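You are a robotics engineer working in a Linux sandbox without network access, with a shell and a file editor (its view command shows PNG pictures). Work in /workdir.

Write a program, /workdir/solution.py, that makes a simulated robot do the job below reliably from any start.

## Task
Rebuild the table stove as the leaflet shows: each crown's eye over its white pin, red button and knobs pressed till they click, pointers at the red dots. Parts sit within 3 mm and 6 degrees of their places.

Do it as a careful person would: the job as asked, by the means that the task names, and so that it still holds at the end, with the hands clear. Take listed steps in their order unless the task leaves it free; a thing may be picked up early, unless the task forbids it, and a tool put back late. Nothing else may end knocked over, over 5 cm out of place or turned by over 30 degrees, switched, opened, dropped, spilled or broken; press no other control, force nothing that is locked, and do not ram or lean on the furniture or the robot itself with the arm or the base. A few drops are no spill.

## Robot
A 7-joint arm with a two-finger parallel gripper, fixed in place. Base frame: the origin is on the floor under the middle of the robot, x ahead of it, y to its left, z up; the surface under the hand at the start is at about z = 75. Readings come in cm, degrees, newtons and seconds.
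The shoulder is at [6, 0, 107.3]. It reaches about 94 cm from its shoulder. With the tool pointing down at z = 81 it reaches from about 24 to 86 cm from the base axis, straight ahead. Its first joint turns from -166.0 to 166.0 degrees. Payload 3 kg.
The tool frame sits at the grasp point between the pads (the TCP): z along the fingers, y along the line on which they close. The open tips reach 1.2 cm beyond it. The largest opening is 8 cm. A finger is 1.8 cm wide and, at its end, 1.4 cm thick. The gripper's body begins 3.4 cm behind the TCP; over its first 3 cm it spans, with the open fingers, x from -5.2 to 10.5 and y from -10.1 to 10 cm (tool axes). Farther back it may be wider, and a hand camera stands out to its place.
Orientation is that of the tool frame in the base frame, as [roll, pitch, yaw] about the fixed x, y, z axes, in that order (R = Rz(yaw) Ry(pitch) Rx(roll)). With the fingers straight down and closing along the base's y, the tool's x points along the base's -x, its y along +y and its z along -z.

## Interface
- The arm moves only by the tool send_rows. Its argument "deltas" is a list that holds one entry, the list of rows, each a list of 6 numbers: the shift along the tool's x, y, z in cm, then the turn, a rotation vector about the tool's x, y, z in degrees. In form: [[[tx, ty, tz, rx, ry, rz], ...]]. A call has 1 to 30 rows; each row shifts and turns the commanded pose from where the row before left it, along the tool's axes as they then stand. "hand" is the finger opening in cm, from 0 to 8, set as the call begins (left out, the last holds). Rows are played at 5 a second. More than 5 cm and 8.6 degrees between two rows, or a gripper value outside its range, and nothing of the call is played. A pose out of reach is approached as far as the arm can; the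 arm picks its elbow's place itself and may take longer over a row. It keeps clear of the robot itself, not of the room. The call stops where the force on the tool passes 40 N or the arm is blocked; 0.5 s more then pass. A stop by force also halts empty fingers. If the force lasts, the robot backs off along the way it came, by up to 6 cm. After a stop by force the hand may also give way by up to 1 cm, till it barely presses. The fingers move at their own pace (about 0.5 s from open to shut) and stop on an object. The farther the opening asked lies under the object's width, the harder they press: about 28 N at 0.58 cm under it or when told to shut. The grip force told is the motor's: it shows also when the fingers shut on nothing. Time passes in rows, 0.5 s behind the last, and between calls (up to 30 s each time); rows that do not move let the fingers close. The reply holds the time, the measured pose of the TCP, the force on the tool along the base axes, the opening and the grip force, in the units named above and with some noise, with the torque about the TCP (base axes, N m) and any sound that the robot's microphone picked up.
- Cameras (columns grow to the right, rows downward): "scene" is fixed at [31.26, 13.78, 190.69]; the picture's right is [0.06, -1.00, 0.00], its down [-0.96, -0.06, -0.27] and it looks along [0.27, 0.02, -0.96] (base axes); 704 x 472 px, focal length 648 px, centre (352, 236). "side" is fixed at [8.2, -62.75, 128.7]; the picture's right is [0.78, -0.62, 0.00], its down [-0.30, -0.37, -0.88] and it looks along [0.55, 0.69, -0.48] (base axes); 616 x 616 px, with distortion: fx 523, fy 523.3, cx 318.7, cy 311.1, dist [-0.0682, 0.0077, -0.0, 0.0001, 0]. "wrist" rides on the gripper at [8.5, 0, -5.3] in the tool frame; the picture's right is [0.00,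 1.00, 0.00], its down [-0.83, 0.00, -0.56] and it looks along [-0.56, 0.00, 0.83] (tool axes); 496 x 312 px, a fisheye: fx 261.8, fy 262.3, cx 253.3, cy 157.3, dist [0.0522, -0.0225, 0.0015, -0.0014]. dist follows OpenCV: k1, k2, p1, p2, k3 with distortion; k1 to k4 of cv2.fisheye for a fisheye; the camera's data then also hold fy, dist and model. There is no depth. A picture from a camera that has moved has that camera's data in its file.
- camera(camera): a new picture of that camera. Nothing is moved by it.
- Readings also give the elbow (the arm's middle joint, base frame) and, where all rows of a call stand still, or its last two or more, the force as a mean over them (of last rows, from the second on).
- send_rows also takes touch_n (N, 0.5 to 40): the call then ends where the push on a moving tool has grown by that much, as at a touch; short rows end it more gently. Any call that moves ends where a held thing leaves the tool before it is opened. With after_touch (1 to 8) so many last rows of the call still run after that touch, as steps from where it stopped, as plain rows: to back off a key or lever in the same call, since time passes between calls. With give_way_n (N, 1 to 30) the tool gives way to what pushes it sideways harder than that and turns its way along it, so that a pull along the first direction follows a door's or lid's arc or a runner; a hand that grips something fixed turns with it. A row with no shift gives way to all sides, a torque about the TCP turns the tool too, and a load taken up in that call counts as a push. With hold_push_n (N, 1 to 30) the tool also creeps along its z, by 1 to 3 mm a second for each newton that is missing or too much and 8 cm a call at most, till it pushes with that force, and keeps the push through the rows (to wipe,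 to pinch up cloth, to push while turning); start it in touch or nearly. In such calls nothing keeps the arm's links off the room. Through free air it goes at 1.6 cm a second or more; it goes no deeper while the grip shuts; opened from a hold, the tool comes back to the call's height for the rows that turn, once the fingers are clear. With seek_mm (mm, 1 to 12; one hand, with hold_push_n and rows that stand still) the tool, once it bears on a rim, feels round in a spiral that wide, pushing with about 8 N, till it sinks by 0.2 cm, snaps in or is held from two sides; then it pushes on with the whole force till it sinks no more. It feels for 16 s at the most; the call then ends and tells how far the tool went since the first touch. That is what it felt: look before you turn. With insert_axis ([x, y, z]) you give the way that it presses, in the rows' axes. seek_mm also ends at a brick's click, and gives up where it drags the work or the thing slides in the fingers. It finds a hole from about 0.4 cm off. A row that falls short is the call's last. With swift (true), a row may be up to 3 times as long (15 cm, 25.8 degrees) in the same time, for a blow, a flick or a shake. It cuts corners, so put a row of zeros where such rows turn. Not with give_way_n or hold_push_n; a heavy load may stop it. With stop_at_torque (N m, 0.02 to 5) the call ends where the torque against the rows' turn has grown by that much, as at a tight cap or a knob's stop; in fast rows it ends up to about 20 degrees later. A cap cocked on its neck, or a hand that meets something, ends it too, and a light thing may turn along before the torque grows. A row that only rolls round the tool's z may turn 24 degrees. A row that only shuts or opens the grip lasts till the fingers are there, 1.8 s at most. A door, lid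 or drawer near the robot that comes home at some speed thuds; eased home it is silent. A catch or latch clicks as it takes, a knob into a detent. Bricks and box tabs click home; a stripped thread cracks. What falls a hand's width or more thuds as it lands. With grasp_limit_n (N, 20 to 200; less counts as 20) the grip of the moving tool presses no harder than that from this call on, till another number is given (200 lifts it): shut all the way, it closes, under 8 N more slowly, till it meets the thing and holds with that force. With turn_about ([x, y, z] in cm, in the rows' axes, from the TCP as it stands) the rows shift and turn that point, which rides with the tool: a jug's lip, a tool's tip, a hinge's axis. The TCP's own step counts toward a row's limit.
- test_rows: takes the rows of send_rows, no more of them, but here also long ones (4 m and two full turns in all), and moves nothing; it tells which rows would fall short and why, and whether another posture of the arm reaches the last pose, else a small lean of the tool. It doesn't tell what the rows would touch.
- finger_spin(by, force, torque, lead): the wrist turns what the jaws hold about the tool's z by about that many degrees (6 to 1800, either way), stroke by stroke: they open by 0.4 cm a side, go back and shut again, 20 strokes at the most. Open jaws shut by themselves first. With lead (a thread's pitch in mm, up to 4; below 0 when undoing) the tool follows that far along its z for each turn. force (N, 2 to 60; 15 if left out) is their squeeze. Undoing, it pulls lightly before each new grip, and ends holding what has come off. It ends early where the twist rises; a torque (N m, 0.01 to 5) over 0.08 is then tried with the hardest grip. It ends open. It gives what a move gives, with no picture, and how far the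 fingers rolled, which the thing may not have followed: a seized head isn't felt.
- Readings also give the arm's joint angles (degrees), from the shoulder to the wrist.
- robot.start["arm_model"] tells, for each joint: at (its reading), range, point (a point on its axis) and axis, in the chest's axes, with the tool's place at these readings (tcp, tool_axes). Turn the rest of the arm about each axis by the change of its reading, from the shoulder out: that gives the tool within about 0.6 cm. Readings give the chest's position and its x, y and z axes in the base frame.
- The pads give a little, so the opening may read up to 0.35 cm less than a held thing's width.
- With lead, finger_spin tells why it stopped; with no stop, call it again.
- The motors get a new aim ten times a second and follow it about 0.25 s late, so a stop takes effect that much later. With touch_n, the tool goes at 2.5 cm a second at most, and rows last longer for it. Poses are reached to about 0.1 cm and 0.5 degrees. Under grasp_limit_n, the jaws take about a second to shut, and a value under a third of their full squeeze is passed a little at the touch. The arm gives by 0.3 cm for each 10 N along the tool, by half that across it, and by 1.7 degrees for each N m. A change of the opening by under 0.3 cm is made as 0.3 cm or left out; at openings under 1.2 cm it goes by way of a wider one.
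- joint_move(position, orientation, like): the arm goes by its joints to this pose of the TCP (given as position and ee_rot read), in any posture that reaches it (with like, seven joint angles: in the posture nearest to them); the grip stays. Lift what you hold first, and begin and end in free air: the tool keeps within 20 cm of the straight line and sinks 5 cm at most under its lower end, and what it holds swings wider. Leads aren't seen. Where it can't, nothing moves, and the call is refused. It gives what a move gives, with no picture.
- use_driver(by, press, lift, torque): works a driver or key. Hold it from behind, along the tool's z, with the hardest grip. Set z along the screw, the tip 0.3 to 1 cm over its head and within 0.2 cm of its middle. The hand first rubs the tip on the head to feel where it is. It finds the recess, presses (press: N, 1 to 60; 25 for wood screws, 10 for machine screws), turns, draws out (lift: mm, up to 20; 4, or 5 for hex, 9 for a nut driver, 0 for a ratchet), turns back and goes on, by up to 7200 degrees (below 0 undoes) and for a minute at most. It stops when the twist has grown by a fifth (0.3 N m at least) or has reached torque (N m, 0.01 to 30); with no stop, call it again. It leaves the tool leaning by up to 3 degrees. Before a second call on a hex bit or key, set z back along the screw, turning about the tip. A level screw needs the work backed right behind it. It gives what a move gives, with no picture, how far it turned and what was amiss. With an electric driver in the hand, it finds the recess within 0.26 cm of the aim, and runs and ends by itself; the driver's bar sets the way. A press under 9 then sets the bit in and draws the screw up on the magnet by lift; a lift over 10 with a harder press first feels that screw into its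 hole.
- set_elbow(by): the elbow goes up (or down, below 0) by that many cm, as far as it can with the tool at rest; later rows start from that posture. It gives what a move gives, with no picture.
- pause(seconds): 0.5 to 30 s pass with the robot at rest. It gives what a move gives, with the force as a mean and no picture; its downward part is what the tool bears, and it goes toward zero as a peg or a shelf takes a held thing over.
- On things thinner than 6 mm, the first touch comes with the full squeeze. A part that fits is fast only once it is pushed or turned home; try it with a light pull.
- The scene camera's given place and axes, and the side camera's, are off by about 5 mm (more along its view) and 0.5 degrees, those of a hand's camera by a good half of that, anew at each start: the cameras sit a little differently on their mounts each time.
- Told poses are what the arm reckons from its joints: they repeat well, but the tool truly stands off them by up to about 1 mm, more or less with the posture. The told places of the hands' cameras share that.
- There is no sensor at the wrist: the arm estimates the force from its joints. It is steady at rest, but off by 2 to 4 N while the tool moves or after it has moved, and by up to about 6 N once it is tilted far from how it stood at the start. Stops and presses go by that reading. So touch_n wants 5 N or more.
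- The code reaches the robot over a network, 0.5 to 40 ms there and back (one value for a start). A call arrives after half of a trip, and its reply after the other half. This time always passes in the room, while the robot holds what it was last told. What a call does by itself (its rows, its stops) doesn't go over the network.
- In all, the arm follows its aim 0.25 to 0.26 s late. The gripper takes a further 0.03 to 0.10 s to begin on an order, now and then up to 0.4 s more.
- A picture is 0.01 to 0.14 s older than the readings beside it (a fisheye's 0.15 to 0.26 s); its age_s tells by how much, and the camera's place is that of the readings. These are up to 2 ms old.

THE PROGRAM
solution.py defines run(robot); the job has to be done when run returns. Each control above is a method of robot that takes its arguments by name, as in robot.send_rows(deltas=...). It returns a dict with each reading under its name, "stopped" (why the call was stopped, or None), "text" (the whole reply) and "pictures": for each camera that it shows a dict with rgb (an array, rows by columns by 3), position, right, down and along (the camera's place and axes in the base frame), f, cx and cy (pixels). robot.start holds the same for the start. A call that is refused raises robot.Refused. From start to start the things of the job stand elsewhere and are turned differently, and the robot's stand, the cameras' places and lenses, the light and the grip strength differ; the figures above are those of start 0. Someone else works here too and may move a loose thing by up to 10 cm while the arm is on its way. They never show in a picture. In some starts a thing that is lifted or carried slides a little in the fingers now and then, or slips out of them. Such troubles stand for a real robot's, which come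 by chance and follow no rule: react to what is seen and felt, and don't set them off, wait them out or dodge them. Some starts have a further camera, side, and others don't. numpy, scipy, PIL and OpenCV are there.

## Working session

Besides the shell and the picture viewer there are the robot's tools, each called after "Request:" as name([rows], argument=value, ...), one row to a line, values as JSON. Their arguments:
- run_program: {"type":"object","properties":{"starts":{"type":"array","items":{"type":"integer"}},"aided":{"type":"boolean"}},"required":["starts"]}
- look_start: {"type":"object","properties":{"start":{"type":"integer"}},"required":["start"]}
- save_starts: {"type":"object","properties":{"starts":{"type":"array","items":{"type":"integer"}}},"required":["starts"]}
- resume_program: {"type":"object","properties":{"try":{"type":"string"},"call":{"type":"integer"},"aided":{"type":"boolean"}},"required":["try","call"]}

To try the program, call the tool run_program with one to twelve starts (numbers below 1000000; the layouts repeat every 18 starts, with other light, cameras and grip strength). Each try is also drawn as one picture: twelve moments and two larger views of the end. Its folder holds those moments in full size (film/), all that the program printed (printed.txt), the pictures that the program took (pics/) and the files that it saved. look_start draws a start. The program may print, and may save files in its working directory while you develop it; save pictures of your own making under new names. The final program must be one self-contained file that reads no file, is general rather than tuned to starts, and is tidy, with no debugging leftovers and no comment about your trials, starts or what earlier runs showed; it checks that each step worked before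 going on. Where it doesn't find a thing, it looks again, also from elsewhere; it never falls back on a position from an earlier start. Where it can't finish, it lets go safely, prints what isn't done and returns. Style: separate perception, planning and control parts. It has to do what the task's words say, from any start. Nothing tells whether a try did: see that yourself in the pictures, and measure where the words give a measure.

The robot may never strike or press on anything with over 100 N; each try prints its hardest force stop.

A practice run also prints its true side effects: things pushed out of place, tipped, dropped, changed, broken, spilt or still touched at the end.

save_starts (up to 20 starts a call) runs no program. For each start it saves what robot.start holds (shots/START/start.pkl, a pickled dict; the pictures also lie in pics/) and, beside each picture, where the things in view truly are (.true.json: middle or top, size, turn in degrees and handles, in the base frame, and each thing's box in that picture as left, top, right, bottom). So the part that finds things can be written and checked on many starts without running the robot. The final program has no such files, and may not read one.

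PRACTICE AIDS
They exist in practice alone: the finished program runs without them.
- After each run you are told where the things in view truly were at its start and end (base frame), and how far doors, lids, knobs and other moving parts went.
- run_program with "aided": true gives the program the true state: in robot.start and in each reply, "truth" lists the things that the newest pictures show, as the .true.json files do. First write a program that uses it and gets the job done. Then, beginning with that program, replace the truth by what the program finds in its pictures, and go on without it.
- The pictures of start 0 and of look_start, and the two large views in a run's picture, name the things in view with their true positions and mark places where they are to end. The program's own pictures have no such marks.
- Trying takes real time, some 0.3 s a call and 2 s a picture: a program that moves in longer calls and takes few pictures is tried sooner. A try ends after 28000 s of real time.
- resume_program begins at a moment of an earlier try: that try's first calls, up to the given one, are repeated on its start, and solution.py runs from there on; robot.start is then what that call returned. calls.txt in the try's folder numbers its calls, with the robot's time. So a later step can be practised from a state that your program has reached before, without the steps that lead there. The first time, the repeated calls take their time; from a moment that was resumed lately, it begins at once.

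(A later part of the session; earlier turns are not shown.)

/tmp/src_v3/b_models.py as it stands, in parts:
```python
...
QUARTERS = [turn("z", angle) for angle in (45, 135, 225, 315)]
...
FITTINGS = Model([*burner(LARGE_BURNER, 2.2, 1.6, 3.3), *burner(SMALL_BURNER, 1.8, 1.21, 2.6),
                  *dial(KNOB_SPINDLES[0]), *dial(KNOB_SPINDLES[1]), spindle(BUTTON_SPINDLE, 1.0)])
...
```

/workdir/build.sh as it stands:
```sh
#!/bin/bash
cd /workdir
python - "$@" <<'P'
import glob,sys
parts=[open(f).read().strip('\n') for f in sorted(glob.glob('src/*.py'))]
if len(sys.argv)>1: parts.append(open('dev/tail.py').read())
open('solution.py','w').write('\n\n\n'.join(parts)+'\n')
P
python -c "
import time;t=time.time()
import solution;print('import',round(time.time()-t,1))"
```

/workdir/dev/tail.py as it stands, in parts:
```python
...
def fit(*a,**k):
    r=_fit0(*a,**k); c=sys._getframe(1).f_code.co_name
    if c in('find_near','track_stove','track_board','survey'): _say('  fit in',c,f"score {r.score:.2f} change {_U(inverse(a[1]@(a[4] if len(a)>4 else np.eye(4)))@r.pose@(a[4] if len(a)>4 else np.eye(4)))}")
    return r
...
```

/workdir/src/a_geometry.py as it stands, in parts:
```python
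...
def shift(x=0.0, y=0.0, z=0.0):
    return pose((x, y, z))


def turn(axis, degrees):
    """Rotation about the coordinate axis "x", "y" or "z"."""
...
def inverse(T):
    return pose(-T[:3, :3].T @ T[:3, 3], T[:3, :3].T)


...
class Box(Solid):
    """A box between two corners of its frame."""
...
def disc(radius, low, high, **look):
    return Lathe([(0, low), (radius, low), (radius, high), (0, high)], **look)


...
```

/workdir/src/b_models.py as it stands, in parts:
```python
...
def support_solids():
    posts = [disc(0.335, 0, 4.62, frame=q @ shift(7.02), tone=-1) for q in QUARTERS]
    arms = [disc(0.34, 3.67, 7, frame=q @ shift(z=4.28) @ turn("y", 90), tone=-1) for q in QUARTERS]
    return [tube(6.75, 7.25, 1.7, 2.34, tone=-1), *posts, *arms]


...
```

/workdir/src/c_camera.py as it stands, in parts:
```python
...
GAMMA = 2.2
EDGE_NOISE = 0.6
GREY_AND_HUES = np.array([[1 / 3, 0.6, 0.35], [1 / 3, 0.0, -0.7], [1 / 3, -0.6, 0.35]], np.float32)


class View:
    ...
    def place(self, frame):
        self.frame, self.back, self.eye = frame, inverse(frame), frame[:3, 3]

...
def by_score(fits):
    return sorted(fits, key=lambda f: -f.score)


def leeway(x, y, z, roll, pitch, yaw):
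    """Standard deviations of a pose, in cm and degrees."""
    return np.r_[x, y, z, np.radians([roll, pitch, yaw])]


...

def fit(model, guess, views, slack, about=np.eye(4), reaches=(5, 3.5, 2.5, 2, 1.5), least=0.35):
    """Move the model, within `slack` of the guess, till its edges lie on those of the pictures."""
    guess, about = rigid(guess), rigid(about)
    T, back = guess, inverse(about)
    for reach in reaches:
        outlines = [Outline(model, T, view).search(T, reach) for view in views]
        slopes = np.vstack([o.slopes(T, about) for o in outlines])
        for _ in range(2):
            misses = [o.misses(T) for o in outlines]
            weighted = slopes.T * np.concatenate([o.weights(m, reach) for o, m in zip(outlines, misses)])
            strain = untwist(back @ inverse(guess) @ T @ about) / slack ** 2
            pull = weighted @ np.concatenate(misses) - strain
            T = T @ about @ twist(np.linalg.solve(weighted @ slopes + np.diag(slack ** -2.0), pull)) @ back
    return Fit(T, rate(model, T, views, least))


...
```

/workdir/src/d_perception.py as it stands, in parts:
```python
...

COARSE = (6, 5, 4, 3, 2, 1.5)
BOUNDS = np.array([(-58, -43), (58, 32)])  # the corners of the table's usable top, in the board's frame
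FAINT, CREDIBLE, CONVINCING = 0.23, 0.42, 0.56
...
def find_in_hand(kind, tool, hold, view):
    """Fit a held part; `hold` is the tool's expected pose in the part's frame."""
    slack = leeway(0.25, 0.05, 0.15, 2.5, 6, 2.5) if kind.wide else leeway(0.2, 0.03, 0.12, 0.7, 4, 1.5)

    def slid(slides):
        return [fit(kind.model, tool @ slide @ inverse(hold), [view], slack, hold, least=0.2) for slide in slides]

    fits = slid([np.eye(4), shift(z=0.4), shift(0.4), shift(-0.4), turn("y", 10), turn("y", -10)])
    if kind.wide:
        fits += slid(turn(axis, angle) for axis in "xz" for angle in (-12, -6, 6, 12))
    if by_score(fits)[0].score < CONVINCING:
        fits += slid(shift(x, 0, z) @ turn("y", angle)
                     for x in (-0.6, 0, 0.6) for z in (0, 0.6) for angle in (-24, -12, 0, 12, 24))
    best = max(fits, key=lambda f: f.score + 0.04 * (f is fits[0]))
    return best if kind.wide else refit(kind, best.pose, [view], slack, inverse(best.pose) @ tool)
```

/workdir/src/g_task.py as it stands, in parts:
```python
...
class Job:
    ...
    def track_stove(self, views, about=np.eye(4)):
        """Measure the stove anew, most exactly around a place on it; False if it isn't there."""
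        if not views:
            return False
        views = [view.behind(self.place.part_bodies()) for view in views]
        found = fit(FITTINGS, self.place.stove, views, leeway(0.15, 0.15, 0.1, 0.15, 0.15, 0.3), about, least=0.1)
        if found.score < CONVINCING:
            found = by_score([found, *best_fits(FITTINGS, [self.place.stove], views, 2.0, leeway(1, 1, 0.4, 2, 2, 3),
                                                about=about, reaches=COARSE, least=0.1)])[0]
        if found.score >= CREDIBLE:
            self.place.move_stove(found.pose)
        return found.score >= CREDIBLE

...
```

```bash
cd /workdir && cat > dev/ed.py <<'E'
def sub(f,a,b,n=1):
    s=open(f).read(); assert s.count(a)>=1,(f,a); open(f,'w').write(s.replace(a,b) if n==0 else s.replace(a,b,n))
def between(f,a,b,new):
    s=open(f).read(); i=s.index(a); j=s.index(b,i) if b else len(s); open(f,'w').write(s[:i]+new+s[j:])
A,B,C,D,E,F,G=[f'/workdir/src/{x}.py' for x in ('a_geometry','b_models','c_camera','d_perception','e_planning','f_control','g_task')]
TAIL='/workdir/dev/tail.py'
E
python - <<'E'
exec(open('dev/ed.py').read())
sub(B,'''    posts = [disc(0.335, 0, 4.62, frame=q @ shift(7.02), tone=-1) for q in QUARTERS]
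    arms = [disc(0.34, 3.67, 7, frame=q @ shift(z=4.28) @ turn("y", 90), tone=-1) for q in QUARTERS]
''','''    posts = [disc(0.345, 0, 4.62, frame=q @ shift(7.02), tone=-1) for q in QUARTERS]
    arms = [Box((3.65, -0.23, 3.95), (7, 0.23, 4.56), q, tone=-1) for q in QUARTERS]
''')
sub(C,'''EDGE_NOISE = 0.6
''','''EDGE_NOISE = 0.6
FINE = (5, 3.5, 2.5, 2, 1.5)  # pixels within which edges are sought, round by round
COARSE, SWEEPING = (6, 5, 4, 3, 2, 1.5), (14, 10, 7, *FINE)
''')
sub(C,'reaches=(5, 3.5, 2.5, 2, 1.5)','reaches=FINE')
sub(D,'''COARSE = (6, 5, 4, 3, 2, 1.5)
''','')
between(D,'''    slack = leeway(0.25, 0.05, 0.15, 2.5, 6, 2.5) if kind.wide''','''    best = max(fits''','''    slack = leeway(0.4, 0.1, 0.3, 4, 7, 4) if kind.wide else leeway(0.2, 0.03, 0.12, 0.7, 4, 1.5)

    def slid(slides, reaches):
        return [fit(kind.model, tool @ slide @ inverse(hold), [view], slack, hold, reaches, 0.2) for slide in slides]

    slides = [np.eye(4), shift(z=0.4), shift(0.4), shift(-0.4), turn("y", 10), turn("y", -10)]
    fits = slid(slides, FINE) + slid(slides, SWEEPING)
    if kind.wide:
        fits += slid((turn(axis, angle) for axis in "xz" for angle in (-10, -5, 5, 10)), SWEEPING)
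    if by_score(fits)[0].score < CONVINCING:
        fits += slid((shift(x, 0, z) @ turn("y", angle) for x in (-0.6, 0, 0.6) for z in (0, 0.6)
                      for angle in (-24, -12, 0, 12, 24)), SWEEPING if kind.wide else FINE)
''')
sub(G,'''        found = fit(FITTINGS, self.place.stove, views, leeway(0.15, 0.15, 0.1, 0.15, 0.15, 0.3), about, least=0.1)
''','''        slack = leeway(0.15, 0.15, *((0.1, 0.15, 0.15) if len(views) > 1 else (0.01, 0.02, 0.02)), 0.3)
        found = fit(FITTINGS, self.place.stove, views, slack, about, least=0.1)
''')
E
./build.sh dev
```

```text
import 0.8
```

Request:
run_program(starts=[7,1,2,15])

```text
start 7: the program ran to its end; ended at 2549 s after 1403 calls; force stops 0; side effects: linen towel was pushed out of place; picture: runs/029_start7/film.png
truly, at the start (base frame, cm): cream table stove middle [55.6, 9.8, 79.5], turned -93.0 degrees; steel drip ring middle [56.5, 46.0, 76.9], turned -90.0 degrees; large brass crown middle [77.4, 34.4, 77.2], turned -115.0 degrees; large black burner lid middle [68.2, 34.6, 76.9], turned -90.0 degrees; round pan support middle [79.6, 50.6, 78.0], turned -122.0 degrees; steel drip ring middle [56.9, -25.7, 76.9], turned 89.0 degrees; small brass crown middle [77.4, -12.4, 77.2], turned -65.0 degrees; small black burner lid middle [68.2, -12.6, 76.9], turned -90.0 degrees; round pan support middle [75.3, -28.6, 78.0], turned -81.0 degrees; black stove knob middle [60.5, 34.6, 77.4], turned -60.0 degrees; black stove knob middle [49.7, -12.6, 77.4], turned 176.0 degrees; red spark button middle [47.5, -20.3, 75.9], turned 180.0 degrees
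truly, at the end (base frame, cm): cream table stove middle [55.5, 9.8, 79.5], turned -93.0 degrees; steel drip ring middle [58.2, 18.3, 82.1], turned 167.0 degrees; large brass crown middle [58.6, 18.5, 83.0], turned -93.0 degrees; large black burner lid middle [58.1, 18.5, 84.0], turned -8.0 degrees; round pan support middle [57.9, 18.3, 84.2], turned -3.0 degrees; steel drip ring middle [57.4, 0.8, 82.1], turned 171.0 degrees; small brass crown middle [57.9, 0.8, 83.0], turned -91.0 degrees; small black burner lid middle [57.4, 0.8, 84.0], turned -26.0 degrees; round pan support middle [75.3, -28.6, 78.0], turned -81.0 degrees; black stove knob middle [60.5, 34.6, 77.4], turned -60.0 degrees; black stove knob middle [49.7, -12.6, 77.4], turned 176.0 degrees; red spark button middle [47.5, -20.3, 75.9], turned 180.0 degrees; red tea towel middle [57.4, 23.7, 83.1], its own corners [[58.9, 29.1, 77.4], [69.5, 16.5, 79.4], [67.9, 28.8, 79.0], [57.7, 20.7, 82.2]], 23% lying open
#140 t230 >>> The small crown: it is no longer where it was.
#299 t465 >>> The left pan support: it does not sit right.
#458 t752 >>> The left drip ring: it is not to be seen.
#607 t1031 >>> The left drip ring: it is not to be seen.
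#765 t1311 >>> The left drip ring: it is not to be seen.
#902 t1567 >>> The left drip ring: it is not to be seen.
#1025 t1810 >>> The left drip ring: it is not to be seen.
#1156 t2066 >>> The left drip ring: it is not to be seen.
#1289 t2324 >>> The left drip ring: it is not to be seen.
#1402 t2546 >>> The left drip ring: it is not to be seen.
#1403 t2549 >>> Stopped: too many attempts have failed.
#1403 t2549 >>> Not done: left drip ring, large crown, large lid, left pan support, right pan support, left knob, right knob, red button.

start 1: the program ran to its end; ended at 1568 s after 730 calls; force stops 0; side effects: none; picture: runs/029_start1/film.png
truly, at the start (base frame, cm): cream table stove middle [62.7, 21.0, 80.0], turned -90.0 degrees; steel drip ring middle [56.5, 56.0, 76.9], turned -90.0 degrees; large brass crown middle [77.4, 44.4, 77.2], turned -115.0 degrees; large black burner lid middle [68.2, 44.6, 76.9], turned -90.0 degrees; round pan support middle [73.5, 56.2, 78.5], turned -100.0 degrees; steel drip ring middle [54.5, -20.1, 76.9], turned 172.0 degrees; small brass crown middle [77.4, -2.4, 77.2], turned -65.0 degrees; small black burner lid middle [68.2, -2.6, 76.9], turned -90.0 degrees; round pan support middle [78.3, -17.0, 78.0], turned 7.0 degrees; black stove knob middle [60.5, 44.6, 77.4], turned -60.0 degrees; black stove knob middle [58.4, -10.0, 77.4], turned 100.0 degrees; red spark button middle [55.4, -5.6, 77.1], turned -168.0 degrees; grey stove board middle [65.7, 21.0, 75.6], turned -90.0 degrees
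truly, at the end (base frame, cm): cream table stove middle [62.7, 21.0, 80.0], turned -90.0 degrees; steel drip ring middle [65.0, 29.9, 82.4], turned -169.0 degrees; large brass crown middle [65.6, 29.8, 83.2], turned -93.0 degrees; large black burner lid middle [65.2, 29.8, 84.3], turned -80.0 degrees; round pan support middle [73.5, 56.2, 78.5], turned -100.0 degrees; steel drip ring middle [65.1, 12.2, 82.4], turned -153.0 degrees; small brass crown middle [65.6, 12.2, 83.2], turned -90.0 degrees; small black burner lid middle [65.1, 12.1, 84.3], turned -160.0 degrees; round pan support middle [78.3, -17.0, 78.0], turned 7.0 degrees; black stove knob middle [60.5, 44.6, 77.4], turned -60.0 degrees; black stove knob middle [58.4, -10.0, 77.4], turned 101.0 degrees; red spark button middle [55.4, -5.6, 77.1], turned -168.0 degrees
#227 t326 >>> The small lid: the arm was stopped (stopped in row 1: the held thing left the tool; the commanded pose is now the measured one).
#227 t326 >>> Letting go: it slipped out of the fingers.
#312 t508 >>> The small crown: it is not to be seen.
#355 t635 >>> The small crown: it is not to be seen.
#428 t795 >>> The small crown: it is not to be seen.
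#476 t937 >>> The small crown: it is not to be seen.
#550 t1102 >>> The small crown: it is not to be seen.
#598 t1245 >>> The small crown: it is not to be seen.
#678 t1422 >>> The small crown: it is not to be seen.
#730 t1568 >>> The small crown: it is not to be seen.
#730 t1568 >>> Stopped: too many attempts have failed.
#730 t1568 >>> Not done: small crown, small lid, left pan support, right pan support, left knob, right knob, red button.

start 2: the program ran to its end; ended at 1641 s after 1030 calls; force stops 0; side effects: linen napkin was pushed out of place; picture: runs/029_start2/film.png
truly, at the start (base frame, cm): cream table stove middle [67.7, 16.0, 80.0], turned -90.0 degrees; steel drip ring middle [61.5, 51.0, 76.9], turned -90.0 degrees; large brass crown middle [82.4, 39.4, 77.2], turned -115.0 degrees; large black burner lid middle [73.2, 39.6, 76.9], turned -90.0 degrees; round pan support middle [78.5, 51.2, 78.5], turned -100.0 degrees; steel drip ring middle [52.6, -18.4, 76.7], turned 143.0 degrees; small brass crown middle [81.7, -9.8, 77.2], turned 61.0 degrees; small black burner lid middle [73.2, -7.6, 76.9], turned -90.0 degrees; round pan support middle [83.8, -24.5, 78.0], turned 14.0 degrees; black stove knob middle [65.5, 39.6, 77.4], turned -60.0 degrees; black stove knob middle [65.5, -7.6, 77.4], turned -120.0 degrees; red spark button middle [63.9, -12.5, 77.1], turned 161.0 degrees
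truly, at the end (base frame, cm): cream table stove middle [67.4, 16.3, 80.0], turned -90.0 degrees; steel drip ring middle [69.9, 25.2, 82.4], turned -170.0 degrees; large brass crown middle [70.4, 25.0, 83.2], turned -90.0 degrees; large black burner lid middle [69.7, 25.0, 84.3], turned -110.0 degrees; round pan support middle [69.8, 25.0, 84.0], turned 0.0 degrees; steel drip ring middle [69.9, 7.5, 82.4], turned 144.0 degrees; small brass crown middle [70.3, 7.4, 83.2], turned -90.0 degrees; small black burner lid middle [69.7, 7.4, 84.3], turned 44.0 degrees; round pan support middle [43.9, -16.3, 77.4], turned 105.0 degrees; black stove knob middle [65.3, 39.8, 77.4], turned -60.0 degrees; black stove knob middle [65.3, -7.4, 77.4], turned -120.0 degrees; red spark button middle [62.8, -8.4, 77.1], turned 80.0 degrees; yellow napkin middle [42.8, -11.7, 76.5], its own corners [[40.9, -0.1, 75.2], [37.1, -21.9, 75.6], [33.5, -15.6, 75.2], [48.9, -3.1, 76.7]], 28% lying open; grey stove board middle [70.5, 16.2, 75.6], turned -90.0 degrees
#110 t184 >>> The large crown: the arm fell short of its goal.
#130 t218 >>> The large crown: it slipped out of the fingers.
#259 t403 >>> The large lid: it slipped out of the fingers.
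#431 t662 >>> The right pan support: it does not sit right.
#485 t739 >>> The right pan support: it does not sit right.
#542 t822 >>> The right pan support: it does not sit right.
#612 t934 >>> The right drip ring: the arm fell short of its goal.
#638 t974 >>> The right drip ring: it slipped out of the fingers.
#669 t1020 >>> The right drip ring: it does not come away.
#839 t1291 >>> The right pan support: the stove is not where it was seen.
#889 t1380 >>> The right pan support: the stove is not where it was seen.
#932 t1462 >>> The right pan support: the stove is not where it was seen.
#976 t1543 >>> The right pan support: the stove is not where it was seen.
#1019 t1619 >>> The right pan support: the stove is not where it was seen.
#1028 t1638 >>> Stopped: too many attempts have failed.
#1030 t1641 >>> Not done: right pan support, left knob, right knob, red button.

start 15: the program ran to its end; ended at 1089 s after 672 calls; force stops 0; side effects: linen napkin was pushed out of place; picture: runs/029_start15/film.png
truly, at the start (base frame, cm): cream table stove middle [62.7, 21.0, 80.0], turned -90.0 degrees; steel drip ring middle [56.5, 56.0, 76.9], turned -90.0 degrees; large brass crown middle [77.4, 44.4, 77.2], turned -115.0 degrees; large black burner lid middle [68.2, 44.6, 76.9], turned -90.0 degrees; round pan support middle [73.5, 56.2, 78.5], turned -100.0 degrees; steel drip ring middle [48.5, -18.9, 76.6], turned -17.0 degrees; small brass crown middle [77.4, -2.4, 77.2], turned -65.0 degrees; small black burner lid middle [68.2, -2.6, 76.9], turned -90.0 degrees; round pan support middle [77.8, -22.6, 78.0], turned -68.0 degrees; black stove knob middle [60.5, 44.6, 77.4], turned -60.0 degrees; black stove knob middle [61.5,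 -9.2, 77.4], turned 6.0 degrees; red spark button middle [53.5, -4.9, 77.1], turned -132.0 degrees; grey stove board middle [65.7, 21.0, 75.6], turned -90.0 degrees
truly, at the end (base frame, cm): cream table stove middle [62.7, 21.0, 80.0], turned -90.0 degrees; steel drip ring middle [65.1, 29.8, 82.4], turned -161.0 degrees; large brass crown middle [65.6, 29.8, 83.2], turned -90.0 degrees; large black burner lid middle [65.1, 29.8, 84.3], turned -85.0 degrees; round pan support middle [65.1, 29.8, 84.0], turned 0.0 degrees; steel drip ring middle [65.0, 12.1, 82.4], turned 18.0 degrees; small brass crown middle [65.6, 12.2, 83.2], turned -90.0 degrees; small black burner lid middle [64.9, 12.1, 84.3], turned -141.0 degrees; round pan support middle [42.3, -20.6, 77.4], turned 0.0 degrees; black stove knob middle [60.5, 44.6, 77.4], turned -60.0 degrees; black stove knob middle [61.2, -10.0, 77.4], turned 30.0 degrees; red spark button middle [48.3, -13.2, 75.9], turned 90.0 degrees; yellow napkin middle [49.9, -8.7, 77.0], its own corners [[57.8, -8.6, 76.5], [56.9, 1.4, 76.3], [53.9, -2.6, 76.3], [55.7, -7.1, 78.3]], 26% lying open
#306 t443 >>> The right pan support: the stove is not where it was seen.
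#350 t519 >>> The right pan support: the stove is not where it was seen.
#394 t596 >>> The right pan support: the stove is not where it was seen.
#445 t684 >>> The right pan support: the stove is not where it was seen.
#490 t764 >>> The right pan support: the stove is not where it was seen.
#533 t840 >>> The right pan support: the stove is not where it was seen.
#575 t916 >>> The right pan support: the stove is not where it was seen.
#619 t994 >>> The right pan support: the stove is not where it was seen.
#661 t1066 >>> The right pan support: the stove is not where it was seen.
#670 t1086 >>> Stopped: too many attempts have failed.
#672 t1089 >>> Not done: right pan support, left knob, right knob, red button.
```

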